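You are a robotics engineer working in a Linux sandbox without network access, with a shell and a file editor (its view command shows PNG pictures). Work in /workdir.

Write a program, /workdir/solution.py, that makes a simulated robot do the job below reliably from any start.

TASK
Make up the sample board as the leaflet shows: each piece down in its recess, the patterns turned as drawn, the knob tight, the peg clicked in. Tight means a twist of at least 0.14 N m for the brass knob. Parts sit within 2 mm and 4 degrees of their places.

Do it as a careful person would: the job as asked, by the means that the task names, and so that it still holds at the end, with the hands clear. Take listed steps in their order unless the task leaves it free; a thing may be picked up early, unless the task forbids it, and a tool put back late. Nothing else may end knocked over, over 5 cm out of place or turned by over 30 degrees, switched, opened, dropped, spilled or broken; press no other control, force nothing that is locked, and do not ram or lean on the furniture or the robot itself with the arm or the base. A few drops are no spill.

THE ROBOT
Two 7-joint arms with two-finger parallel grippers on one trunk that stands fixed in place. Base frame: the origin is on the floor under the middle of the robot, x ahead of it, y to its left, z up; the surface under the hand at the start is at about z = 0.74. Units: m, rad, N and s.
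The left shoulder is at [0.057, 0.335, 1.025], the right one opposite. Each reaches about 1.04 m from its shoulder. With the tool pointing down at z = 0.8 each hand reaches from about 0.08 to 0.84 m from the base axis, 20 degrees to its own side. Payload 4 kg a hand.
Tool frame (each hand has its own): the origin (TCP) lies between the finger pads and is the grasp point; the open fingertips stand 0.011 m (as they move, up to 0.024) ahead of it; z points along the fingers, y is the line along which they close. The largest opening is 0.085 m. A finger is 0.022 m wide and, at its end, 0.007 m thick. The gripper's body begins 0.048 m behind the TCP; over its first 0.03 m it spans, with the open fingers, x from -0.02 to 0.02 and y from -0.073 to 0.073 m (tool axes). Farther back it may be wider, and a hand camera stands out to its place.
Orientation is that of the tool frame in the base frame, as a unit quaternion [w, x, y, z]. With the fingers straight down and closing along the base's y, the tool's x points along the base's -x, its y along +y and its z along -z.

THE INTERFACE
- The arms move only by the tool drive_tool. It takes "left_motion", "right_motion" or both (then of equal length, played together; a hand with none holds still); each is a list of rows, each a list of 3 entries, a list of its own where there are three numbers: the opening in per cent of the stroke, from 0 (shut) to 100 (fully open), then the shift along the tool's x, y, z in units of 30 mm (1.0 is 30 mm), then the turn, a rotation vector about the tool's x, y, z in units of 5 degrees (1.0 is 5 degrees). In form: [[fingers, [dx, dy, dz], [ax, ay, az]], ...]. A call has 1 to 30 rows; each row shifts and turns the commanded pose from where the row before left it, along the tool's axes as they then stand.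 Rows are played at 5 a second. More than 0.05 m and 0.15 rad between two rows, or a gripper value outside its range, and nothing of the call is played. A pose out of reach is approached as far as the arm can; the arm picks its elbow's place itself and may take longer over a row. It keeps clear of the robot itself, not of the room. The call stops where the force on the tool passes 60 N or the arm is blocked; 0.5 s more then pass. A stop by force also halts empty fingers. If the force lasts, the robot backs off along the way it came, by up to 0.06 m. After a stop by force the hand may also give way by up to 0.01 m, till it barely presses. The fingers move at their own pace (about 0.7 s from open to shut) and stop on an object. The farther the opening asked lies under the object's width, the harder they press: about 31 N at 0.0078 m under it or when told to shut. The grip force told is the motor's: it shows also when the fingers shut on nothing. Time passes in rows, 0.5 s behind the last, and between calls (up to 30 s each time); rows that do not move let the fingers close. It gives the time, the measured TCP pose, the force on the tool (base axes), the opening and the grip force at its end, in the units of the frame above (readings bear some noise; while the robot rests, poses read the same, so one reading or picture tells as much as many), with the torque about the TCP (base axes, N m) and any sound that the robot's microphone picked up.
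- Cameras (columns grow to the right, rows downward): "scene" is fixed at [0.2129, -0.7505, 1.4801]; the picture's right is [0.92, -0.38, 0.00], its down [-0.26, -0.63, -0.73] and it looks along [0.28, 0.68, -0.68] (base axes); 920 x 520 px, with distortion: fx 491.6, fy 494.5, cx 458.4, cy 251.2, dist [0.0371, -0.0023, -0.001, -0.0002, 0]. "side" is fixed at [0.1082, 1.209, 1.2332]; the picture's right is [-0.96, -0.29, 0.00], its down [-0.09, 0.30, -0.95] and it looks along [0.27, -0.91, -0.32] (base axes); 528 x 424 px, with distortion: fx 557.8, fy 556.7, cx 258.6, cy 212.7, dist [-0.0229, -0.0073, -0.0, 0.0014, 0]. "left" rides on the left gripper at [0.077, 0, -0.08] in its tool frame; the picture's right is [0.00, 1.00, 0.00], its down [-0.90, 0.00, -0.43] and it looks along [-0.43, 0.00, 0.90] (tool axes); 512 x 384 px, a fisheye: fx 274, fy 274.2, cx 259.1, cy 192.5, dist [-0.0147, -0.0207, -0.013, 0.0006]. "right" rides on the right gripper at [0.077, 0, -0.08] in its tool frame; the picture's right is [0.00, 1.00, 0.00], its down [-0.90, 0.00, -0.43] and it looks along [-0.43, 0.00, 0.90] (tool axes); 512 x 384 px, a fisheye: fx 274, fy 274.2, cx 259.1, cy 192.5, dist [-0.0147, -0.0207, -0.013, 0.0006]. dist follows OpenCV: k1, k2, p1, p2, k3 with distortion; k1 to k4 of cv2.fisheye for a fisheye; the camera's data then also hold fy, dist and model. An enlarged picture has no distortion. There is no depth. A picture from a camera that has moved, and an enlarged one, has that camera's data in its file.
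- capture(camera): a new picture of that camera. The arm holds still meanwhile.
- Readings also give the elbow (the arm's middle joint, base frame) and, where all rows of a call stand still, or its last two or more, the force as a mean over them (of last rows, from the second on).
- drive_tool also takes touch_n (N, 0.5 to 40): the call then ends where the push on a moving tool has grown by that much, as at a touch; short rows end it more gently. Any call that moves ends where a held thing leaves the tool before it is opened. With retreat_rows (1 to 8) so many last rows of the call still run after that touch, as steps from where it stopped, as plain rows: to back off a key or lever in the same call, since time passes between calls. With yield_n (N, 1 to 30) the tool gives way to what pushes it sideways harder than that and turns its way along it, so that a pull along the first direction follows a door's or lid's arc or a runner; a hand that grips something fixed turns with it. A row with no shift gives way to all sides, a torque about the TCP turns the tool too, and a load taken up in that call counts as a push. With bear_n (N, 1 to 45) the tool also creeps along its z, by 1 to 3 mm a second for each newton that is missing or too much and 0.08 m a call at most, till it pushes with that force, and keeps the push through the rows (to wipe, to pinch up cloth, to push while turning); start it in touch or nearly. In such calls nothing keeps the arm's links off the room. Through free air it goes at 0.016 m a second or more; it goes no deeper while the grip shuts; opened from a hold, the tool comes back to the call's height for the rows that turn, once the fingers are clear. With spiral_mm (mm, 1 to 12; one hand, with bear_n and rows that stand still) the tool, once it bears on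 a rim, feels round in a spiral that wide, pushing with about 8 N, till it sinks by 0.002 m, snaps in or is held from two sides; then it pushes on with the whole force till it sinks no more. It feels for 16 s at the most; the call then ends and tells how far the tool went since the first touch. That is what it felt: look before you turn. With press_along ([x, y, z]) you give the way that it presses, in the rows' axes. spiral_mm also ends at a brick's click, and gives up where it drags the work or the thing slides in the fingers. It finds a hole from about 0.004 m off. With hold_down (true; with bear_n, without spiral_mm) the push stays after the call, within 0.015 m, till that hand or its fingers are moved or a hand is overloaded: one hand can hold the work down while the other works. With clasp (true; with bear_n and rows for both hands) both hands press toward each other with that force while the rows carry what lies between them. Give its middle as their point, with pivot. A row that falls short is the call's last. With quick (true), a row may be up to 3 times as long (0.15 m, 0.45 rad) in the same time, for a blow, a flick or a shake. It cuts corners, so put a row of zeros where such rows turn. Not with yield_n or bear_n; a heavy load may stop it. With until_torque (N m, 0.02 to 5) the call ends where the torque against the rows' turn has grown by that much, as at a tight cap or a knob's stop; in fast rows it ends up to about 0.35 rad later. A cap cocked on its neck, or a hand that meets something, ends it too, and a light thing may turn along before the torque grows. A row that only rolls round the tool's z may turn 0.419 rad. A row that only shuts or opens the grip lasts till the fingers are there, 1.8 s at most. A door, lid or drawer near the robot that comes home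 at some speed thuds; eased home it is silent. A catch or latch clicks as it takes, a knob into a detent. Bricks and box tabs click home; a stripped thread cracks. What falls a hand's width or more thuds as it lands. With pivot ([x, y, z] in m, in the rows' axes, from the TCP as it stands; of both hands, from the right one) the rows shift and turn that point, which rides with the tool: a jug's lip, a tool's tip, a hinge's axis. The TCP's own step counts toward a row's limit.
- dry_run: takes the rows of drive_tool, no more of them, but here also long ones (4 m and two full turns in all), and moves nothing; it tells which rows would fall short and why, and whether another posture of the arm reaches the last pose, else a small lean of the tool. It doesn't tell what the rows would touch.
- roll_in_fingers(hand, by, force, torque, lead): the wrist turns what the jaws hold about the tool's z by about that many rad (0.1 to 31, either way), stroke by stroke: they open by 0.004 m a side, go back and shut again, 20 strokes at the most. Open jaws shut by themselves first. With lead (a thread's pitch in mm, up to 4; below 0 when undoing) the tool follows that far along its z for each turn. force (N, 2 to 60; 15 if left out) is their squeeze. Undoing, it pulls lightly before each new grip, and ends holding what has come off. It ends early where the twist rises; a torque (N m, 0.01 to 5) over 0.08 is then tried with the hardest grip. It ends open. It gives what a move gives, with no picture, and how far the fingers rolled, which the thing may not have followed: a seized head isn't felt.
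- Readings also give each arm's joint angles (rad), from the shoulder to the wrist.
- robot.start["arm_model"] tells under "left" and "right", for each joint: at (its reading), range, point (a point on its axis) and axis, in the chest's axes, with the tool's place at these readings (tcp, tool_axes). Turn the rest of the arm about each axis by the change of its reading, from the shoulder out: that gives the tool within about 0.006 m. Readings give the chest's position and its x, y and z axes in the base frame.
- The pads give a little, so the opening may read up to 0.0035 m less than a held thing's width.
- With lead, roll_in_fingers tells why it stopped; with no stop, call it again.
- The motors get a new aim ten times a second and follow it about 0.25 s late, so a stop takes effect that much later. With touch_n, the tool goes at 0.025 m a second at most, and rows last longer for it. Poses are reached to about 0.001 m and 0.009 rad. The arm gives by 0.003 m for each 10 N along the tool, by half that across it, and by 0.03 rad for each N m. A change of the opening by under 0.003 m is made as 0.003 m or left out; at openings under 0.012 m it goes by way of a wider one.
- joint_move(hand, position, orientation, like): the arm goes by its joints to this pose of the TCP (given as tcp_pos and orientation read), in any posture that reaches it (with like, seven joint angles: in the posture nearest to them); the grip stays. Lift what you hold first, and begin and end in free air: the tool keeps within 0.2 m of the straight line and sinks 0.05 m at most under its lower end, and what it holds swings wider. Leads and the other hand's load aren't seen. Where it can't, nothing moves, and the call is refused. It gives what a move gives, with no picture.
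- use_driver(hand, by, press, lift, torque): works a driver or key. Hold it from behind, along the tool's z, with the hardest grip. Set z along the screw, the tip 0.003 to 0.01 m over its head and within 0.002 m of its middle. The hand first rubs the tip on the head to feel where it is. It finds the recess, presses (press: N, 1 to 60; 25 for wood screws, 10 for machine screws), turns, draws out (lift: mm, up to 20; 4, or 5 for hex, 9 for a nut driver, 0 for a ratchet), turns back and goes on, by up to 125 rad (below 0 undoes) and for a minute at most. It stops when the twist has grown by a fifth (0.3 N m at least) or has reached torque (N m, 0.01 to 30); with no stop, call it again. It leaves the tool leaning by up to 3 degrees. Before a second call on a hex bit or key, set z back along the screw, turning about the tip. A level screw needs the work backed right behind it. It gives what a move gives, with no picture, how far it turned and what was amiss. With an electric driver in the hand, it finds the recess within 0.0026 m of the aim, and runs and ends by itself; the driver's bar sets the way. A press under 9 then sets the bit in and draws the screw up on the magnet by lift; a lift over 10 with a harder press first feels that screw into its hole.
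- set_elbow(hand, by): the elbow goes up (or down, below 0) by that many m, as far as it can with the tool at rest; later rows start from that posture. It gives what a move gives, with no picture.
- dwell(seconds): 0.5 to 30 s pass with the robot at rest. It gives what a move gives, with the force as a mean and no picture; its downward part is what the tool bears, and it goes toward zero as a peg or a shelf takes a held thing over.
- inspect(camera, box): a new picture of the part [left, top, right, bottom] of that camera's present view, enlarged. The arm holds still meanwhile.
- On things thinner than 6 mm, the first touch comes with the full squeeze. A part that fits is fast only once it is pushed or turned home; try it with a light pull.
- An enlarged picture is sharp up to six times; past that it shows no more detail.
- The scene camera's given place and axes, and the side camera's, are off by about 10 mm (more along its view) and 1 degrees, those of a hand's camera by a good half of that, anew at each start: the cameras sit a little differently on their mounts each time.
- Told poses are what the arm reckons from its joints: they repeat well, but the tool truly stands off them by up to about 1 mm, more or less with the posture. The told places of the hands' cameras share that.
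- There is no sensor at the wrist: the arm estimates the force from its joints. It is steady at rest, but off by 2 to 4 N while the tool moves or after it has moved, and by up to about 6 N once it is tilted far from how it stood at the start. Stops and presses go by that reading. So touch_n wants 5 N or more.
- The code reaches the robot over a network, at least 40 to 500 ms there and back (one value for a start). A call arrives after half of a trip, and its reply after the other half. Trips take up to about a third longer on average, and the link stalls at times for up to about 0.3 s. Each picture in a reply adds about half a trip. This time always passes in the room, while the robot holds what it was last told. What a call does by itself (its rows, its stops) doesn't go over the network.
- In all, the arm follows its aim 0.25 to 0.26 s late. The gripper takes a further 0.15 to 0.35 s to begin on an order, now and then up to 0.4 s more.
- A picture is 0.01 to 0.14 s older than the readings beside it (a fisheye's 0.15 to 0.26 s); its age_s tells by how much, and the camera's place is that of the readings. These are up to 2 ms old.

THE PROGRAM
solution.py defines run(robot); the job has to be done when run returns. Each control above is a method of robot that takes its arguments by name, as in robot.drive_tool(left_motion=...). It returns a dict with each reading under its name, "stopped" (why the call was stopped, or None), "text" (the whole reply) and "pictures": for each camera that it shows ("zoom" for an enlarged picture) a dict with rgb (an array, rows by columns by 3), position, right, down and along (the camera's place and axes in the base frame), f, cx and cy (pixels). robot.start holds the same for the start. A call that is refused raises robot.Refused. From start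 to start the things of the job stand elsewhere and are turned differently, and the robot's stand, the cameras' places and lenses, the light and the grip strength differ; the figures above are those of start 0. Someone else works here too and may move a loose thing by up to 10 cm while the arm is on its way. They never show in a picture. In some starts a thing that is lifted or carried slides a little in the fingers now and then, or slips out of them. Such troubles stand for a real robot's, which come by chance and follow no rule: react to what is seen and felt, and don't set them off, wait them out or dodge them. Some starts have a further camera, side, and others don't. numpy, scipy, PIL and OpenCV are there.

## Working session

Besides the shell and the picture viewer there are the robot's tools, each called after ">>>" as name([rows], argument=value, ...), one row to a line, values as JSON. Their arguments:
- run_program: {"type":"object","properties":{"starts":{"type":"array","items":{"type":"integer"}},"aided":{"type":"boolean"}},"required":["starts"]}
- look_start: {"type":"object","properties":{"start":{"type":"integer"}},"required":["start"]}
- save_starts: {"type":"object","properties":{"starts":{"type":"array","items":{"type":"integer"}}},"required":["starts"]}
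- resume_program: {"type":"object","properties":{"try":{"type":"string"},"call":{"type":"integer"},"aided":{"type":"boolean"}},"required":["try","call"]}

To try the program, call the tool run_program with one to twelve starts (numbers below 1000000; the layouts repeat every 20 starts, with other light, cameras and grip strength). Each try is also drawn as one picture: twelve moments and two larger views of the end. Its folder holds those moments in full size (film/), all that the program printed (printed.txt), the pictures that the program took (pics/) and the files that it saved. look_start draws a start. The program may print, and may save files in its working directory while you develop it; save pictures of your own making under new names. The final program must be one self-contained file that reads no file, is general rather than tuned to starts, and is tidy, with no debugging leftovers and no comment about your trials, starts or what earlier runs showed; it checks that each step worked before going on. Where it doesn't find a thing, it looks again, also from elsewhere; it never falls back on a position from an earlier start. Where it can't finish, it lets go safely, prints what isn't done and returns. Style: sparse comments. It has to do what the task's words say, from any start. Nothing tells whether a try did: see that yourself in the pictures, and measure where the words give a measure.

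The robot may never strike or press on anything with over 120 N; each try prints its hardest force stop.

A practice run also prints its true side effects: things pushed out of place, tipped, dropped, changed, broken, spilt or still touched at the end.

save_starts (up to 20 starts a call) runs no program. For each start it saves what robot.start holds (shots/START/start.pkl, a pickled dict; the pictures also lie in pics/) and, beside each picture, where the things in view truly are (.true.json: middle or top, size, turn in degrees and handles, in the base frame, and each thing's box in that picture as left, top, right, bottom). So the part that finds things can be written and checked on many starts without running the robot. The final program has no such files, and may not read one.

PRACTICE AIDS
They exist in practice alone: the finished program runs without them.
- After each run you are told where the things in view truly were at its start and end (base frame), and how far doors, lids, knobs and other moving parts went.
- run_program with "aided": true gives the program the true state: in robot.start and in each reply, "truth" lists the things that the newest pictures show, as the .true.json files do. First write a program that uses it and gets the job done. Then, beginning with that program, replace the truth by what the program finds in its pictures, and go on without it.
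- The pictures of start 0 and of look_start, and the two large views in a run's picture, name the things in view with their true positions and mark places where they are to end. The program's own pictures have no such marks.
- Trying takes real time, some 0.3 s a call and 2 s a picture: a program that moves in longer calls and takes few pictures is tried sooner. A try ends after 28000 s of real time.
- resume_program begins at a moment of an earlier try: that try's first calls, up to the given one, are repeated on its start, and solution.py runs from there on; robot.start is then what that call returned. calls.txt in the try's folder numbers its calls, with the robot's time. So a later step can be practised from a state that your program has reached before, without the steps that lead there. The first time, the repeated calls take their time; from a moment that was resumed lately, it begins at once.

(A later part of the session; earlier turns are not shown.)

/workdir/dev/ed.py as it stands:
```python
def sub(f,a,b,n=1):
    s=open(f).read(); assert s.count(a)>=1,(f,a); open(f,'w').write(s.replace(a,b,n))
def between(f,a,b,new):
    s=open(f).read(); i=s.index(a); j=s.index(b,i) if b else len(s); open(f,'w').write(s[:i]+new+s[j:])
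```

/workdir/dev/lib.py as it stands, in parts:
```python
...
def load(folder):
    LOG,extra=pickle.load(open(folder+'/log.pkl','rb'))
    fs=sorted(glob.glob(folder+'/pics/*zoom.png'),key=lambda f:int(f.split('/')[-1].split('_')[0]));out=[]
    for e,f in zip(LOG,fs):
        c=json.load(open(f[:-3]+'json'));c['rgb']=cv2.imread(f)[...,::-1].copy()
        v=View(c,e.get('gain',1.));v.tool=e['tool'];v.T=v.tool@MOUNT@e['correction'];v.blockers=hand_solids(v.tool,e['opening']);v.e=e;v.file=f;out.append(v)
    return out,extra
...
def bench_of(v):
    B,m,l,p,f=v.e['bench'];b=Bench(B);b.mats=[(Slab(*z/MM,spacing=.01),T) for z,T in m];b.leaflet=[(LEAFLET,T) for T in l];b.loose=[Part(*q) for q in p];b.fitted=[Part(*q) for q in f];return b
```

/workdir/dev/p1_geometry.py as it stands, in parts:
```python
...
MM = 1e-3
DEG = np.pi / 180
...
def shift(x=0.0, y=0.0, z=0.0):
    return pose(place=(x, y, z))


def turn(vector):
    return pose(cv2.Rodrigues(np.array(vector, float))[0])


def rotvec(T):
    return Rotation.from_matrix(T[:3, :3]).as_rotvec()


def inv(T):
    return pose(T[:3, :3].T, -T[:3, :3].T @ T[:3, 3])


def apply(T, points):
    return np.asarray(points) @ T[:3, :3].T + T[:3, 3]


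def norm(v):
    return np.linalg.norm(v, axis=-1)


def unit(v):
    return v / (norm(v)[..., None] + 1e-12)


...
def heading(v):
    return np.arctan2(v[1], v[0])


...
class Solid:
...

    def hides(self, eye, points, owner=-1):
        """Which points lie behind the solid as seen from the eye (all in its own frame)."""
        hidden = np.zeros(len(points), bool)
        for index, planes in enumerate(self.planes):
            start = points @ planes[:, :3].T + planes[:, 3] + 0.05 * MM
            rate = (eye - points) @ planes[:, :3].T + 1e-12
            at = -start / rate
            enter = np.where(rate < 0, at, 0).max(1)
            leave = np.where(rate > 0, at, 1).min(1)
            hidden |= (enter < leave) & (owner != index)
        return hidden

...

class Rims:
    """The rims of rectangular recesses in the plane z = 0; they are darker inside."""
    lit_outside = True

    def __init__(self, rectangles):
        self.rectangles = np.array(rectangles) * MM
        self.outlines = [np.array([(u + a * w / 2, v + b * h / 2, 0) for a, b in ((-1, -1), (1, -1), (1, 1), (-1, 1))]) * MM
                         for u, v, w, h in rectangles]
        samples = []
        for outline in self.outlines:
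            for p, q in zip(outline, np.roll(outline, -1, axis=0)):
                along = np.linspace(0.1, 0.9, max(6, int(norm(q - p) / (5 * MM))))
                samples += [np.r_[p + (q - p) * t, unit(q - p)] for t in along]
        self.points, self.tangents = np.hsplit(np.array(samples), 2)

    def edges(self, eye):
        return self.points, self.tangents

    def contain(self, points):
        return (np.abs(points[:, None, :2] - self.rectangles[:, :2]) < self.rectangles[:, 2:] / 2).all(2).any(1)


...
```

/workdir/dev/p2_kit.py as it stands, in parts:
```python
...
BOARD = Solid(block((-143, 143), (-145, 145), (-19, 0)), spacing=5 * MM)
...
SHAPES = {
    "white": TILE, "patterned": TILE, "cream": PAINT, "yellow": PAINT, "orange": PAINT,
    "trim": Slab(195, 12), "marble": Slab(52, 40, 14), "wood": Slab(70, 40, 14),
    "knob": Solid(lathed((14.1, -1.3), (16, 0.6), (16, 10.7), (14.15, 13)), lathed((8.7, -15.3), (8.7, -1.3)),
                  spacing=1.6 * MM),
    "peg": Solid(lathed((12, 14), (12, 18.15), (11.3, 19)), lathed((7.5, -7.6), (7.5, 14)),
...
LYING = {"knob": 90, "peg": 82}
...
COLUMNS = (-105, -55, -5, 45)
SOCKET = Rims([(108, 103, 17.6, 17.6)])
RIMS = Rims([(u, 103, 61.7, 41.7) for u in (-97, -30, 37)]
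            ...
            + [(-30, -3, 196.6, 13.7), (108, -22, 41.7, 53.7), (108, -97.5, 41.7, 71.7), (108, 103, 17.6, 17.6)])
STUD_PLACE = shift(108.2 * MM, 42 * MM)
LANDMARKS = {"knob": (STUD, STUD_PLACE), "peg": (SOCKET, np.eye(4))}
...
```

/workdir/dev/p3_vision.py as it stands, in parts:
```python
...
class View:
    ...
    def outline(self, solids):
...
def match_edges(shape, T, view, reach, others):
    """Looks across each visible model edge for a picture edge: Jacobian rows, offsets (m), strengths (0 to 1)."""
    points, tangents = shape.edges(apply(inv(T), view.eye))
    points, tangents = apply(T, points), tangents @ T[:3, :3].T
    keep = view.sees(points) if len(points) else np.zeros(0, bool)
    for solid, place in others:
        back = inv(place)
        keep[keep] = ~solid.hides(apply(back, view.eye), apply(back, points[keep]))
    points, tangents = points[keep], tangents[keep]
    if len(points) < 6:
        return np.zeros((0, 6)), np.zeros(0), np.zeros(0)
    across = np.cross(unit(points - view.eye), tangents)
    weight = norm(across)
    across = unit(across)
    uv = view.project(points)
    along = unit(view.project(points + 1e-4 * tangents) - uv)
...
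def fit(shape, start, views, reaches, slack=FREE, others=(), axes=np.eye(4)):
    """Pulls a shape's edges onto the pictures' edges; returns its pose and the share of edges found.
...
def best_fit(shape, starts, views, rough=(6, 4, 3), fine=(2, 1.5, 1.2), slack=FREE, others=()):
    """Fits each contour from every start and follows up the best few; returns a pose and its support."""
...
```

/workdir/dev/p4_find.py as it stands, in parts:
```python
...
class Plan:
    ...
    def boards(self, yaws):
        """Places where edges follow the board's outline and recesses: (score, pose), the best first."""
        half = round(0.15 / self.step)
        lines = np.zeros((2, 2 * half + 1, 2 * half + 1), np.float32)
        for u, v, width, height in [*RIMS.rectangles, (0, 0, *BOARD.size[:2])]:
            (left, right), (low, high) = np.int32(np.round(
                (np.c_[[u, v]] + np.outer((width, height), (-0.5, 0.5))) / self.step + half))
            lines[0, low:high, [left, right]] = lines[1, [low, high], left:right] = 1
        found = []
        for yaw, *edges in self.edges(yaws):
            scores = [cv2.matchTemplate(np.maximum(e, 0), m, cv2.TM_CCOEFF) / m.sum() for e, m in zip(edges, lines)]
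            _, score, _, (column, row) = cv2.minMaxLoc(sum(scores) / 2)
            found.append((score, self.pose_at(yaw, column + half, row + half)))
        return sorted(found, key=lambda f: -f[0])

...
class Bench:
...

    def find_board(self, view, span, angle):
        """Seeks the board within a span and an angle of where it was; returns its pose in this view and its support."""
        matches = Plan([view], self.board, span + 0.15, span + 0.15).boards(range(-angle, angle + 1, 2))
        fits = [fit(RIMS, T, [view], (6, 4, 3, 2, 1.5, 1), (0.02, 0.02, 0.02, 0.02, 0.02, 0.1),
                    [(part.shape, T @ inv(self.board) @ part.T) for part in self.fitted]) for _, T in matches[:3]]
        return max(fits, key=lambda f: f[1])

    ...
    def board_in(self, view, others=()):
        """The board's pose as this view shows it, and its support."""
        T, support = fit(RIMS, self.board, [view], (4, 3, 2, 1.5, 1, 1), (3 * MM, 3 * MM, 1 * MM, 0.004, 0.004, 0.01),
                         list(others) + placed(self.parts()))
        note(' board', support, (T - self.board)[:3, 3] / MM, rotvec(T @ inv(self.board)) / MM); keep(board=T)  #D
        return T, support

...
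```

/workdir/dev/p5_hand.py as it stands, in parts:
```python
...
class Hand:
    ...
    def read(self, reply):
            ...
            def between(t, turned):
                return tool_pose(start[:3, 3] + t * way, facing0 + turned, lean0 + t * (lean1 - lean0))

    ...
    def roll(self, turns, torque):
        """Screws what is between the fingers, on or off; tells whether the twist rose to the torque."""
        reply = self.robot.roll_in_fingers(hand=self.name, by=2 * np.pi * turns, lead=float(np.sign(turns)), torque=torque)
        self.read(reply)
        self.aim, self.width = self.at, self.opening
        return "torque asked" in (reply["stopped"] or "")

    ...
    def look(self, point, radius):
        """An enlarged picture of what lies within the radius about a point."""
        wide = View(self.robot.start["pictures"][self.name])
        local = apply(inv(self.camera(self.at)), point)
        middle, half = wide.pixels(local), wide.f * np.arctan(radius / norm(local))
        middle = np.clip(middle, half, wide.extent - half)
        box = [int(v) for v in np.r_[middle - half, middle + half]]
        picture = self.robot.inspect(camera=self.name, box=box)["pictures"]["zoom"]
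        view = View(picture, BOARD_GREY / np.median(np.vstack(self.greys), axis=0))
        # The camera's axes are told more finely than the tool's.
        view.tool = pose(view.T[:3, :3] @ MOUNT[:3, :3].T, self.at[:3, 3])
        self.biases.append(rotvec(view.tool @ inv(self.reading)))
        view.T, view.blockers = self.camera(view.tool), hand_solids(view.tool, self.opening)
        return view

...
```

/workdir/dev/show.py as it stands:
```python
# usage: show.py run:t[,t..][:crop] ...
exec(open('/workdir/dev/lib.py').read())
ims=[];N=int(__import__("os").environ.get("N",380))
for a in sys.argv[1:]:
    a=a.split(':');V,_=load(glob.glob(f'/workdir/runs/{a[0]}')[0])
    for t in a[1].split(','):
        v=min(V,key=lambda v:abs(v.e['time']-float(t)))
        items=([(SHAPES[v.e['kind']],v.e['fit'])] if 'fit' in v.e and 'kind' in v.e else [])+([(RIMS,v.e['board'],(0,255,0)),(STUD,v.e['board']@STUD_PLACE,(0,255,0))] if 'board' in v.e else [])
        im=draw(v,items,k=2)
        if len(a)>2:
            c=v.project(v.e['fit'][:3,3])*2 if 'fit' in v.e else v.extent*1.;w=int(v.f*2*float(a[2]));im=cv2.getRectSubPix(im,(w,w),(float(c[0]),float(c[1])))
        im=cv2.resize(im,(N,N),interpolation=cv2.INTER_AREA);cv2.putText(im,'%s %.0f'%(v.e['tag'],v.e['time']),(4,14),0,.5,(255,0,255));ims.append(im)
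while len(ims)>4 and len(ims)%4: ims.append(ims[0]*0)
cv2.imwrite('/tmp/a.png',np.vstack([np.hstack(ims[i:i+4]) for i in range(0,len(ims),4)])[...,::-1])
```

```bash
cd /workdir/dev; export OMP_NUM_THREADS=1 OPENBLAS_NUM_THREADS=1; python3 - <<'E'
from ed import *
f='p1_geometry.py'
sub(f,'def hides(self, eye, points, owner=-1):','def hides(self, eye, points, owner=-1, margin=-0.05 * MM):')
sub(f,'planes[:, 3] + 0.05 * MM','planes[:, 3] - margin')
between(f,'class Rims','    def contain','''class Rims:
    """The edges of rectangles in the plane z = 0, darker inside: of recesses, and the far ones of an outline."""
    lit_outside = True

    def __init__(self, recesses, outline=()):
        self.rectangles = np.array([*recesses, *outline]) * MM
        samples = []
        for index, (u, v, width, height) in enumerate(self.rectangles):
            corners = (u, v, 0) + np.array([(-1, -1, 0), (1, -1, 0), (1, 1, 0), (-1, 1, 0)]) * (width, height, 0) / 2
            for p, q in zip(corners, np.roll(corners, -1, axis=0)):
                along = np.linspace(0.08, 0.92, int(np.clip(norm(q - p) / (3 * MM), 8, 40)))
                samples += [np.r_[p + (q - p) * t, unit(q - p), index < len(recesses)] for t in along]
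        self.points, self.tangents, self.inner = np.split(np.array(samples), [3, 6], axis=1)

    def edges(self, eye):
        keep = (self.inner.ravel() > 0) | (np.cross(self.points - eye, self.tangents)[:, 2] > 0)
        return self.points[keep], self.tangents[keep]

''')
between('p2_kit.py','SOCKET =','STUD_PLACE =','''RECESSES = (
    [(u, 103, 61.7, 41.7) for u in (-97, -30, 37)] + [(u, v, 46.7, 46.7) for v in (42, -48, -110) for u in COLUMNS]
    + [(-30, -3, 196.6, 13.7), (108, -22, 41.7, 53.7), (108, -97.5, 41.7, 71.7), (108, 103, 17.6, 17.6)]
)
OUTLINE = [(0, 0, 286.4, 290.4)]
RIMS, SOCKET = Rims(RECESSES), Rims(RECESSES[-1:])
''')
sub('p3_vision.py','apply(back, points[keep]))','apply(back, points[keep]), margin=reach)')
f='p4_find.py'
sub(f,'[*RIMS.rectangles, (0, 0, *BOARD.size[:2])]','np.array(RECESSES + OUTLINE) * MM')
sub(f,'''    def find_board(self, view''','''    def marks(self):
        """The edges by which the board is known: its outline and the recesses that are still empty."""
        filled = [apply(inv(self.board), part.place)[:2] / MM for part in self.fitted]
        return Rims([r for r in RECESSES if all(norm(place - r[:2]) > 10 for place in filled)], OUTLINE)

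    def find_board(self, view''')
sub(f,'''        fits = [fit(RIMS, T, [view], (6, 4, 3, 2, 1.5, 1), (0.02, 0.02, 0.02, 0.02, 0.02, 0.1),
''','''        slack = (0.02, 0.02, 1 * MM, 0.004, 0.004, 0.1) if self.fitted else (0.02, 0.02, 0.02, 0.02, 0.02, 0.1)
        fits = [fit(self.marks(), T, [view], (6, 4, 3, 2, 1.5, 1), slack,
''')
sub(f,'fit(RIMS, self.board, [view]','fit(self.marks(), self.board, [view]')
sub('p5_hand.py','wide.f * np.arctan(radius / norm(local))','min(wide.f * np.arctan(radius / norm(local)), wide.extent[1] / 2)')
E
cat > t38.py <<'E'
exec(open('lib.py').read())
import re
def data():
    out=[]
    for f in sorted(glob.glob('/workdir/runs/01[0-9]_*')):
        if not any(f.endswith(a) or a in f for a in sys.argv[2:] or ['']): continue
        V,_=load(f);N=open(f+'/notes.txt').read().splitlines()
        H={round(v.e['time']):v for v in V if v.e.get('tag')=='hover' and 'board' in v.e and 'fit' in v.e}
        cur=None
        for l in N:
            t=int(l.split()[0])
            if ' held ' in l: cur=H.get(t);ev=[];cur and out.append((f[-11:],cur,ev))
            m=re.search(r' (touch|spiral) (True |False )?\[(.*?)\] \[',l)
            if m and cur: ev.append(np.array(m.group(3).split(),float))
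    return out
if __name__=='__main__' and sys.argv[1]=='a':
  rows=[]
  for name,v,ev in data():
    k=v.e['kind']
    if k in LYING: continue
    b=bench_of(v);T,su=b.board_in(v,[(SHAPES[k],v.e['fit'])])
    p=apply(inv(b.board),v.e['fit'][:3,3])*(1,1,0);d=(apply(T,p)-apply(v.e['board'],p))/MM
    for e in ev: rows.append((e[2]<2.3,np.abs(e[:2]).max(),np.abs(e-d)[:2].max()))
    if su<.7 or norm(d[:2])>.6 or any(e[2]>2.3 for e in ev): print(name,round(v.e['time']),k,round(su,2),d,*ev)
  rows=np.array(rows)
  for c in(1,0): print(c,(rows[:,0]==c).sum(),np.percentile(rows[rows[:,0]==c,1:],(10,50,90,97),axis=0).T)
if __name__=='__main__' and sys.argv[1]=='b':
  for f in sorted(glob.glob('/workdir/runs/012_*')):
    V,_=load(f)
    for v in [v for v in V if v.e.get('tag')=='seek'][1:7]:
        b=bench_of(v);T,su=b.find_board(v,.22,4);print(f[-3:],round(v.e['time']),len(b.fitted),round(su,2),(T-b.board)[:3,3]/MM,rotvec(T@inv(b.board))/DEG)
E
(python3 t38.py a > /tmp/o1 & python3 t38.py b > /tmp/o2; wait); cat /tmp/o1; cut -c1-40 /tmp/o2 | paste - - -
```

```text
/010_start0 150 white 0.92 [ 0.05 -0.05 -0.15] [0.5 0.1 2.9]
/010_start0 247 white 0.94 [ 0.    0.02 -0.05] [-0.4 -0.1  3.4]
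/010_start0 418 patterned 0.54 [-0.48 -0.75  0.72] [-0.  -0.4  0. ]
/010_start0 458 marble 0.89 [ 0.57 -0.22  0.44] [ 0.4 -0.5  4.9]
/010_start0 463 marble 0.87 [-0.08 -0.08  0.09] [-0.4 -0.5  3.3]
/010_start0 490 wood 0.96 [-0.13  0.57  0.02] [ 0.5 -0.6  3.8]
/010_start0 494 wood 0.95 [0.11 0.71 0.43] [-0.1  0.4 -0.2]
/010_start4 177 white 0.96 [ 0.    0.02 -0.1 ] [-0.5 -0.3  4.7]
/010_start4 452 patterned 0.79 [-0.26 -0.26 -0.32] [0.6 0.3 4. ]
/010_start4 457 patterned 0.76 [-0.16 -0.29 -0.38] [ 0.3 -0.3  4. ]
/010_start4 462 patterned 0.78 [-0.28 -0.31 -0.48] [-0.1 -0.6  4.1]
/010_start7 755 patterned 0.95 [ 0.04  0.09 -0.11] [0.1 0.2 4. ]
/010_start7 811 patterned 0.92 [ 0.01 -0.2  -0.28] [1.3 0.5 3.7]
012_start23 332 white 0.94 [-0.03 -0.07  0.06] [ 0.3 -0.1  4.3] [-0.4 -0.2  0.5]
012_start23 396 white 0.83 [-0.19  0.03  0.2 ] [ 0.3 -0.2  4.5] [0.8 0.8 3.5]
012_start23 419 white 0.85 [-0.16  0.05  0.13] [0.4 0.3 4.5] [ 0.  -0.8  0.2]
012_start23 613 patterned 0.89 [ 0.19 -0.01  0.16] [-0.2 -0.3  4.1] [ 0.2 -1.5 -0.1]
012_start23 651 patterned 0.83 [-0.45  1.73 -0.34] [ 0.  -0.3  5.4] [-0.2  1.8  0.1]
012_start23 677 patterned 0.75 [ 0.22 -1.51  0.05] [0.3 0.2 4.8] [-0.7 -2.9 -0.1]
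012_start28 255 white 0.87 [-0.12 -0.03  0.07] [-0.3 -0.5  3.3] [-0.8 -1.9 -0.4]
012_start28 305 white 0.92 [ 0.07  0.54 -0.1 ] [-0.7  0.2  3.6] [ 0.4  2.1 -0.8]
012_start31 346 white 0.92 [-0.04  0.04  0.04] [-0.1 -0.1  4.2] [ 0.4  1.  -0.8]
012_start31 456 white 0.88 [-0.   -0.02  0.07] [-0.1 -0.3  2.4] [-0.6 -0.1  1.9]
012_start33 302 white 0.92 [ 0.01 -0.04 -0.03] [ 0.6 -0.2  4.4] [ 0.1 -1.5  0. ]
012_start33 393 white 0.87 [ 0.12 -0.13 -0.19] [ 0.7 -0.1  3.9] [-2.1 -1.9  3.8]
012_start33 416 white 0.89 [ 0.05 -0.15 -0.15] [ 0.7 -0.   3.5] [ 0.2 -1.7 -0.5]
012_start33 701 patterned 0.96 [-0.06  1.25  0.02] [0.4 1.  3.9] [-0.5  2.4 -0.1]
012_start36 241 white 0.92 [ 0.03  0.01 -0.12] [-0.  -0.2  3.2] [-0.1 -0.4  3.1]
012_start36 264 white 0.94 [ 0.01 -0.   -0.2 ] [-1.6 -1.6  4.9] [-0.7  1.6 -0.7]
012_start36 324 white 0.95 [-0.03  0.02  0.05] [-0.1 -0.5  3.5] [-0.6 -2.7 -0.8]
012_start39 244 white 0.93 [ 0.06  0.   -0.17] [ 0.3 -0.4  2.7] [-0.4 -1.7 -1. ]
012_start39 304 white 0.9 [-0.02  0.   -0.07] [ 0.6 -0.2  3.6] [-0.8 -0.3 -0.1]
012_start39 483 patterned 0.95 [-0.01  0.05  0.22] [0.5 0.3 4.4] [-0.8  1.8 -0. ]
012_start39 518 patterned 0.91 [ 0.1  -0.12  0.33] [0.1 0.4 4.3] [-0.7  0.9 -0.2]
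012_start39 558 patterned 0.77 [ 0.04 -1.13  0.04] [-0.1  0.1  6. ] [ 0.4 -1.2  0.7]
1 139 [[0.2  0.4  1.   1.89]
 [0.17 0.41 0.99 1.6 ]]
0 36 [[0.25 0.5  0.9  1.58]
 [0.28 0.51 1.45 2.02]]
t23 158 0 0.76 [ 0.02 -0.51  0.84] [ 0.1	t23 468 9 0.74 [-0.74  0.36  0.4 ] [0.07	t23 471 9 0.91 [-0.49  0.2  -0.1 ] [0.05
t23 719 16 0.7 [-0.11 -0.82  0.09] [-0.0	t23 728 16 0.84 [-0.53  0.53 -0.02] [-0.	t23 731 16 0.6 [-0.99  0.13 -0.47] [-0.0
t28 186 3 0.82 [-1.18  0.68 -0.24] [0.12	t28 339 9 0.87 [0.05 0.24 0.27] [-0.01 -	t28 544 16 0.77 [ 0.16  0.9  -0.18] [-0.
t28 547 16 0.89 [-1.12  0.73 -0.31] [-0.	t28 554 16 0.91 [0.73 0.25 0.03] [ 0.   	t28 557 16 0.81 [ 0.47 -0.45 -0.42] [-0.
t31 139 0 0.74 [-0.31  1.85 -0.24] [ 0.2	t31 155 0 0.77 [-0.8   0.63 -0.23] [0.21	t31 169 0 0.75 [-2.06  2.03 -0.18] [0.27
t31 183 0 0.79 [-0.88  0.53 -0.21] [0.3 	t31 197 0 0.74 [-1.16  0.68 -0.15] [ 0.1	t31 212 0 0.8 [-0.59  0.13  1.03] [ 0.36
t33 257 4 0.79 [-0.58 -0.85  0.46] [ 0.0	t33 445 9 0.81 [-1.35 -0.46  0.48] [ 0.1	t33 589 13 0.53 [-1.53 -0.57  0.15] [ 0.
t33 592 13 0.91 [-1.1   0.18  0.61] [-0.	t33 596 13 0.44 [-2.1  -0.33  0.22] [ 0.	t33 599 13 0.84 [-1.76 -0.81  0.18] [0.0
t36 168 1 0.87 [-0.75 -0.04  0.24] [ 0.0	t36 467 9 0.87 [-1.41 -2.13 -0.93] [-0.1	t36 512 8 0.81 [-0.33 -0.45  0.31] [-0. 
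t36 554 8 0.78 [-1.13 -0.23 -0.03] [ 0. 	t36 571 8 0.82 [-1.03 -0.22 -0.11] [ 0.0	t36 592 8 0.82 [-1.09 -0.39 -0.15] [ 0. 
t39 368 9 0.86 [ 0.03 -0.35  0.02] [-0. 	t39 624 16 0.84 [1.14 0.9  0.21] [-0.01 	t39 627 16 0.9 [0.62 1.09 0.54] [ 0.09  
t39 636 16 0.84 [ 0.49  0.12 -0.07] [-0.	t39 640 16 0.77 [ 0.29 -0.65 -0.29] [-0.	t39 642 16 0.73 [-0.32 -0.   -0.14] [-0.
```

```bash
cd /workdir/dev; export OMP_NUM_THREADS=1 OPENBLAS_NUM_THREADS=1; python3 show.py 012_start23:332,613:.62 012_start28:255,305:.62 012_start31:346,456:.62 012_start33:302,393:.62 012_start36:241,324:.62 012_start39:244,304,483,518:.62 010_start4:452,177:.62; for s in 28 31 33 36 39; do grep -B3 spiral ../runs/012_start$s/notes.txt | grep held | cut -c1-70; done; echo; grep -h " held" ../runs/012_start39/notes.txt | cut -c1-60 | paste - -
```

```text
  255  held 0.93 [-1.3 -0.2  1. ] [ 0.   0.2 -0.4]
  305  held 0.93 [-1.  -0.5  0.5] [-0.3  0.8 -0.4]
  346  held 0.92 [-0.2  0.2  0.1] [0.5 0.1 0. ]
  456  held 0.80 [-0.6  0.3 -1.3] [-0.1 -4.1 -0.2]
  302  held 0.71 [-0.6 -0.2  0.2] [-0.3  2.2 -0.4]
  393  held 0.75 [-0.8  0.4 -1.8] [-0.8 -5.7 -1. ]
  416  held 0.80 [ 0.4 -0.4  2.2] [0.6 7.5 0.9]
  701  held 0.95 [-0.2  0.5  0.4] [0.3 0.6 0.3]
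  241  held 0.83 [-0.4  0.6 -1.2] [-0.2 -5.5  0.2]
  264  held 0.73 [-0.4 -0.   2. ] [ 0.3  6.2 -0.1]
  324  held 0.92 [-0.8 -0.5  0.3] [ 0.5  1.7 -0.1]
  244  held 0.67 [-1.1 -0.9  1. ] [0.3 0.5 0.1]
  304  held 0.87 [-0.6  0.2  0.3] [-0.1  0.3 -0.2]
  483  held 0.92 [ 0.   0.4 -0.1] [-0.3  0.9 -0.3]
  518  held 0.95 [-0.3 -0.1 -0.1] [ 0.4  0.6 -0.3]
  558  held 0.93 [-0.7 -0.3  0.2] [-0.1  2.1  0.1]

  144  held 0.91 [1.5 0.  5.8] [0.  4.  0.2]	  166  held 0.91 [-0.  -0.2 -0. ] [-0.2  0.4  0.1]
  193  held 0.90 [-1.2 -0.6  0.5] [-0.4  0.9 -0.4]	  217  held 0.88 [-0.4  0.2  0.7] [-0.2  0.7  0.1]
  244  held 0.67 [-1.1 -0.9  1. ] [0.3 0.5 0.1]	  280  held 0.92 [-0.8 -1.2  0.3] [0.1 1.3 0.4]
  304  held 0.87 [-0.6  0.2  0.3] [-0.1  0.3 -0.2]	  334  held 0.79 [ 0.1 -0.1  0.4] [-0.4  5.7 -0. ]
  356  held 0.89 [ 0.2 -0.2 -0.5] [ 1.   0.9 -0.1]	  405  held 0.87 [ 0.  -0.  -0.6] [-0.1  0.5 -0.1]
  441  held 0.96 [-0.7  0.1  0.8] [-0.2  0.2  0.5]	  462  held 0.95 [-0.6 -0.9  0.4] [-0.1  0.   0.2]
  483  held 0.92 [ 0.   0.4 -0.1] [-0.3  0.9 -0.3]	  518  held 0.95 [-0.3 -0.1 -0.1] [ 0.4  0.6 -0.3]
  558  held 0.93 [-0.7 -0.3  0.2] [-0.1  2.1  0.1]	  613  held 0.92 [-0.5 -0.1  0.4] [-0.1  1.2 -0. ]
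```

View /tmp/a.png

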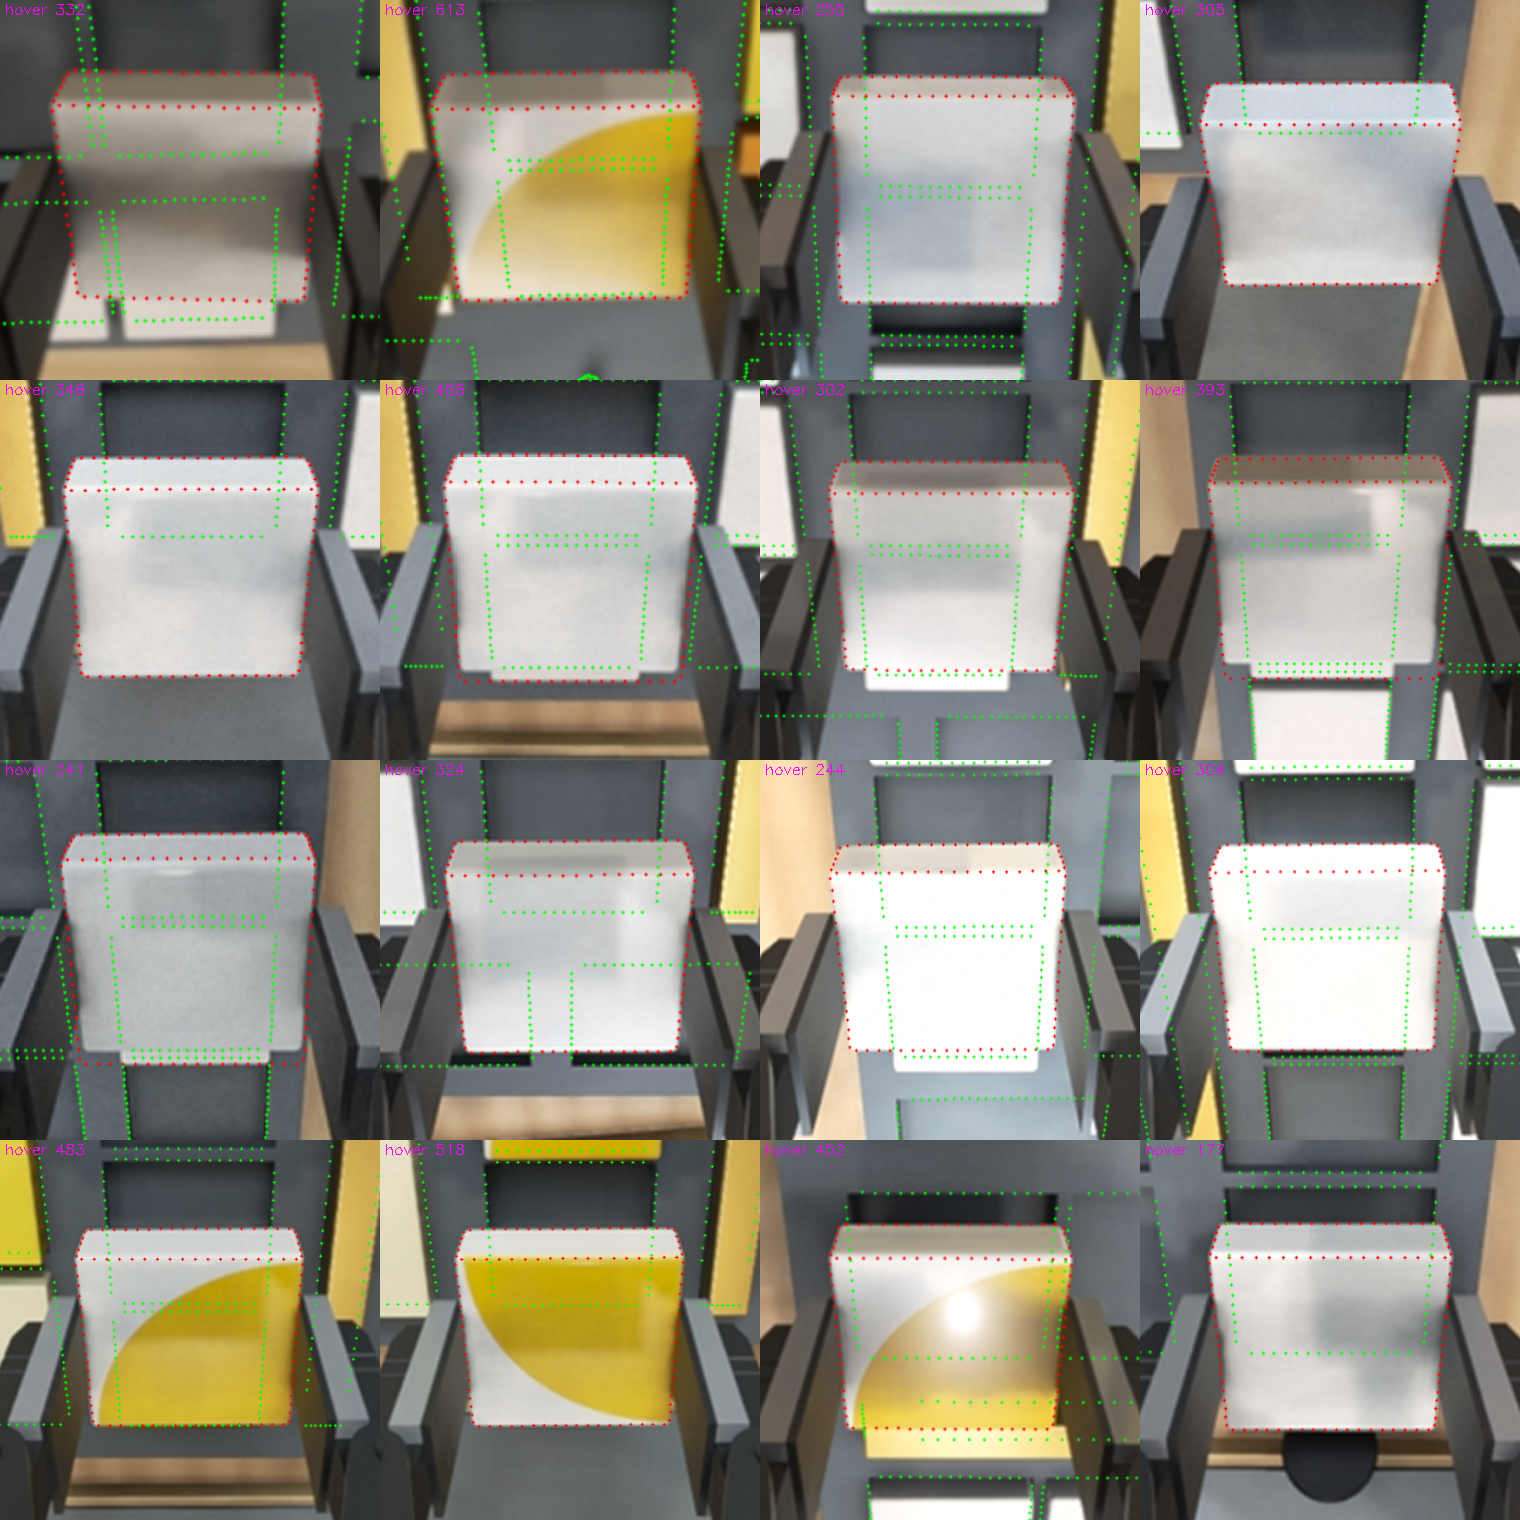

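```bash
cd /workdir/dev; export OMP_NUM_THREADS=1 OPENBLAS_NUM_THREADS=1; cat > t39.py <<'E'
import sys;sys.argv=['','x']+sys.argv[1:]
exec(open('t38.py').read())
ok=[];
for name,v,ev in data():
    k=v.e['kind']
    if k in LYING or not ev: continue
    b=bench_of(v);T,su=b.board_in(v,[(SHAPES[k],v.e['fit'])])
    p=apply(inv(b.board),v.e['fit'][:3,3])*(1,1,0);d=(apply(T,p)-apply(v.e['board'],p))/MM
    R=turn(heading(v.tool[:3,0])*Z)[:3,:3]
    if ev[0][2]>2.3: print(name,round(v.e['time']),v.e['hand'],k,*[(e-d)@R for e in ev])
    elif k!='trim': ok.append((name[-3:]+v.e['hand'][0],(ev[0]-d)@R))
A=np.array([o[1] for o in ok]);print(len(A),A.mean(0),A.std(0),np.percentile(A,(3,97),axis=0))
for n in sorted({o[0] for o in ok}): B=np.array([o[1] for o in ok if o[0]==n]);print(n,len(B),B.mean(0),B.std(0))
E
python3 t39.py
```

```text
/010_start0 150 left white [-0.45 -0.15  3.05]
/010_start0 247 right white [-0.4  -0.12  3.45]
/010_start0 458 left marble [ 0.28 -0.17  4.46]
/010_start0 463 left marble [ 0.45 -0.28  3.21]
/010_start0 490 right wood [ 0.63 -1.17  3.78]
/010_start4 177 left white [ 0.32 -0.5   4.8 ]
/010_start4 452 left patterned [0.86 0.56 4.32]
/010_start4 457 left patterned [ 0.46 -0.02  4.38]
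/010_start4 462 left patterned [ 0.18 -0.29  4.58]
/010_start7 755 left patterned [-0.11  0.06  4.11]
/010_start7 811 right patterned [ 0.7  -1.29  3.98]
012_start23 332 right white [ 0.33 -0.07  4.24] [-0.38 -0.09  0.44]
012_start23 396 right white [-0.28 -0.46  4.3 ] [ 0.65 -1.07  3.3 ]
012_start23 419 right white [ 0.18 -0.59  4.37] [-0.87 -0.06  0.07]
012_start23 613 right patterned [-0.24  0.42  3.94] [-1.48  0.17 -0.26]
012_start23 651 right patterned [2.07 0.19 5.74] [-0.03  0.26  0.44]
012_start23 677 right patterned [ 1.68 -0.3   4.75] [-1.26  1.09 -0.15]
012_start28 255 right white [-0.46  0.2   3.23] [-1.84  0.77 -0.47]
012_start28 305 left white [ 0.31 -0.79  3.7 ] [-1.54  0.4  -0.7 ]
012_start31 346 left white [ 0.14 -0.06  4.16] [-0.96  0.45 -0.84]
012_start31 456 left white [ 0.28 -0.1   2.33] [ 0.08 -0.6   1.83]
012_start33 302 right white [-0.16 -0.59  4.43] [-1.46 -0.09  0.03]
012_start33 393 right white [ 0.03 -0.58  4.09] [-1.78  2.21  3.99]
012_start33 416 right white [ 0.16 -0.65  3.65] [-1.54 -0.17 -0.35]
012_start33 701 left patterned [0.25 0.46 3.88] [-1.15 -0.44 -0.12]
012_start36 241 left white [ 0.21 -0.02  3.32] [ 0.42 -0.11  3.22]
012_start36 264 left white [ 1.68 -1.52  5.1 ] [-1.56 -0.79 -0.5 ]
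012_start36 324 right white [-0.52  0.05  3.45] [-2.74  0.45 -0.85]
012_start39 244 right white [-0.4  -0.24  2.87] [-1.7   0.46 -0.83]
012_start39 304 right white [0.2  0.62 3.67] [ 0.3  -0.78 -0.03]
012_start39 483 left patterned [-0.25  0.51  4.18] [-1.76 -0.78 -0.22]
012_start39 518 left patterned [-0.52  0.    3.97] [-1.02 -0.79 -0.53]
012_start39 558 left patterned [1.23 0.14 5.96] [-0.07 -0.36  0.66]
108 [-0.12 -0.04  0.28] [0.34 0.35 0.54] [[-0.9  -0.64 -0.62]
 [ 0.58  0.57  1.45]]
rt0l 7 [-0.14  0.23  0.78] [0.28 0.26 0.58]
rt0r 10 [-0.17 -0.11  0.1 ] [0.38 0.41 0.66]
rt4l 11 [-0.01  0.13  0.36] [0.3  0.32 0.3 ]
rt4r 6 [ 0.14 -0.11  0.27] [0.23 0.15 0.27]
rt7l 7 [-0.2   0.    0.01] [0.13 0.34 0.39]
rt7r 10 [-0.01 -0.17  0.08] [0.36 0.33 0.23]
t23l 5 [-0.4  -0.21 -0.2 ] [0.31 0.19 0.53]
t23r 5 [ 0.1  -0.11  0.73] [0.27 0.28 0.54]
t28l 6 [-0.35  0.2   0.11] [0.33 0.26 0.39]
t28r 7 [-0.11  0.14  0.27] [0.32 0.36 0.35]
t31l 2 [-0.27 -0.18 -0.15] [0.23 0.36 0.28]
t31r 4 [ 0.06 -0.24  0.54] [0.22 0.38 0.66]
t33l 7 [-0.3  -0.12  0.68] [0.38 0.4  0.65]
t33r 5 [ 0.06 -0.26  0.42] [0.2  0.27 0.54]
t36l 2 [-0.26  0.01 -0.13] [0.01 0.08 0.2 ]
t36r 4 [-0.09  0.01  0.52] [0.26 0.18 0.57]
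t39l 6 [-0.32 -0.17  0.  ] [0.36 0.29 0.35]
t39r 4 [-0.18 -0.15  0.27] [0.2  0.31 0.31]
```

```bash
cd /workdir/dev; export OMP_NUM_THREADS=1 OPENBLAS_NUM_THREADS=1; cat > t40.py <<'E'
import sys;sys.argv=['','x']+sys.argv[1:]
exec(open('t38.py').read())
np.set_printoptions(precision=1)
for name,v,ev in data():
    k=v.e['kind'];shape=SHAPES[k];g=inv(v.tool)@v.e['T']
    if k in LYING: continue
    starts=[v.tool@shift(dx*MM,0,dz*MM)@g for dx in(0,5,-5) for dz in(0,4)]
    A=best_fit(shape,starts,[v],(4,3,2,1.5),(1.2,1,1))
    B=best_fit(shape,starts,[v],(4,3,2,1.5),(1.2,1,1),(.02,.02,.02,.003,.003,.003))
    C=best_fit(shape,[B[0]],[v],(1.5,1.2),(1,1))
    d=lambda F:'%.2f %s %s'%(F[1],(inv(v.tool)@F[0]-g)[:3,3]/MM,rotvec(inv(v.tool)@F[0]@inv(g))/DEG)
    if norm(rotvec(A[0]@inv(C[0])))>1.2*DEG or norm(rotvec(inv(v.tool)@A[0]@inv(g)))>3*DEG: print(name[-3:],round(v.e['time']),k[:3],d(A),'|',round(B[1],2),'|',d(C),ev and ev[0][2])
E
python3 t40.py
```

```text
rt0 130 tri 0.93 [-0.   0.3  2.7] [-0.   3.2  0.2] | 0.85 | 0.93 [0.  0.3 2.8] [-0.   3.3  0.2] -2.5
rt0 150 whi 0.91 [-0.1 -0.6 -0.2] [0.3 1.3 0.2] | 0.93 | 0.91 [ 0.6 -0.7 -0.4] [ 0.6 -0.3  0.5] 2.9
rt0 247 whi 0.91 [3.2 0.1 1.7] [0.3 1.8 0. ] | 0.92 | 0.92 [ 4.1 -0.2  1.1] [1.4 0.3 1.1] 3.4
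rt0 458 mar 0.72 [ 0.8 -1.5 -0.6] [-3.   1.8 -1.4] | 0.7 | 0.72 [-0.  -0.4  0.8] [-5.4 -1.1 -3.7] 4.9
rt0 463 mar 0.80 [ 0.7 -1.  -0.7] [4.4 0.6 2.9] | 0.74 | 0.79 [ 0.5 -1.7 -0.8] [6.3 2.1 4.8] 3.3
rt0 467 mar 0.69 [-3.4  1.4  3.7] [-2.2 -3.1 -1. ] | 0.73 | 0.76 [ 0.8 -0.3 -1. ] [-2.   0.4 -1.2] 1.8
rt4 306 whi 0.80 [-0.3  0.2  0.3] [ 0.4  1.6 -0.2] | 0.85 | 0.80 [0.4 0.  0. ] [ 0.2 -0.2  0.2] 0.5
rt7 666 cre 0.93 [-0.1 -0.1 -0.5] [-2.6  2.2 -0.8] | 0.88 | 0.93 [ 0.4 -0.1 -0.8] [-2.5  1.1 -0.7] 0.3
t23 370 whi 0.77 [-0.   1.2 -1.1] [-0.7 -7.1  0.2] | 0.7 | 0.71 [-0.5  1.1  1. ] [0.6 0.8 0.6] []
t23 396 whi 0.79 [ 0.  -0.  -1.7] [ 0.4 -5.   0.3] | 0.72 | 0.72 [-0.3  0.  -0.1] [0.1 1.  0. ] 4.5
t23 419 whi 0.82 [-0.   0.1  1.5] [-0.6  6.7 -0.2] | 0.57 | 0.62 [ 5.7 -0.1 -1.8] [-0.9 -1.  -0.5] 4.5
t23 709 pat 0.86 [ 0.2 -0.  -0. ] [-2.5  1.6 -0.7] | 0.83 | 0.86 [ 0.2 -0.   0. ] [-2.4  1.5 -0.7] 0.6
t28 141 whi 0.92 [-0.2 -0.5  0.2] [0.3 1.5 0.2] | 0.92 | 0.92 [ 0.5 -0.4  0. ] [-0.1 -0.1 -0.2] 0.5
t31 128 tri 0.88 [-9.3  0.2  1.9] [0.  1.5 0.5] | 0.81 | 0.86 [ 0.3  0.3 -0.4] [ 0.  -0.8  0.4] 0.1
t31 267 whi 0.92 [ 0.2 -0.3 -0.3] [0.1 0.6 0.1] | 0.92 | 0.92 [ 0.8 -0.4 -0.5] [ 0.3 -0.8  0.3] 0.1
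t31 285 whi 0.79 [ 0.9 -0.1 -2. ] [ 0.3 -8.9  0.2] | 0.78 | 0.79 [ 0.3 -0.   0.3] [-0.2  0.1  0.1] []
t31 307 whi 0.80 [ 0.1 -0.1 -1.1] [-0.7 -6.4 -0.5] | 0.8 | 0.80 [-0.  -0.2  0.1] [ 0.3 -0.1  0.1] []
t31 434 whi 0.87 [-0.3  0.2 -0.4] [-0.5  2.5 -0.2] | 0.85 | 0.88 [-0.6  0.2  0.4] [-0.5  1.  -0.5] 1.4
t31 456 whi 0.80 [-0.5  0.4 -1.2] [-0.6 -4.  -0.5] | 0.75 | 0.78 [-0.9  0.2  0.2] [0.  0.9 0. ] 2.4
t33 180 whi 0.82 [ 0.6  0.4 -2.7] [-0.6 -7.9 -0.5] | 0.76 | 0.76 [-0.1  0.4 -0.3] [-0.3  0.  -0.4] []
t33 393 whi 0.75 [-0.8  0.3 -1.8] [-0.6 -5.7 -0.8] | 0.7 | 0.71 [ 0.  -0.   0.2] [ 0.3  0.5 -0.2] 3.9
t33 416 whi 0.81 [ 0.3 -0.4  2.2] [0.7 7.4 0.9] | 0.7 | 0.69 [-0.1 -0.2 -9.3] [1.1 2.3 1.2] 3.5
t33 467 cre 0.90 [-0.  -0.7 -0.4] [0.7 1.2 0.3] | 0.89 | 0.90 [ 0.2 -0.8 -0.1] [ 1.2 -0.5  0.6] 1.3
t36 241 whi 0.83 [-0.3  0.6 -1.2] [-0.3 -5.4  0.2] | 0.77 | 0.79 [-0.9  0.6  0.9] [-0.2  1.   0.3] 3.2
t36 264 whi 0.73 [-0.4 -0.1  2. ] [ 0.4  6.2 -0.1] | 0.6 | 0.72 [-0.5 -0.1  2. ] [ 0.8  5.8 -0.1] 4.9
t36 365 whi 0.93 [-2.1 -0.2  2.6] [-0.2  4.  -0.2] | 0.76 | 0.77 [ 9.2 -2.2 -6.6] [ 0.6 -0.3  0.2] -0.1
t36 410 whi 0.63 [ 4.9 -3.5  0.3] [12.8 13.1  8.9] | 0.51 | 0.50 [-1.8  0.3 -7.2] [-4.6  2.8 -2.8] []
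t39 144 tri 0.91 [1.5 0.  5.8] [0.  4.  0.2] | 0.88 | 0.91 [1.5 0.  5.9] [0.  4.  0.2] -4.2
t39 334 whi 0.79 [ 0.1 -0.1  0.4] [-0.4  5.7  0.1] | 0.6 | 0.61 [-3.   0.6  4.2] [ 1.5 -0.2  1. ] 0.5
```

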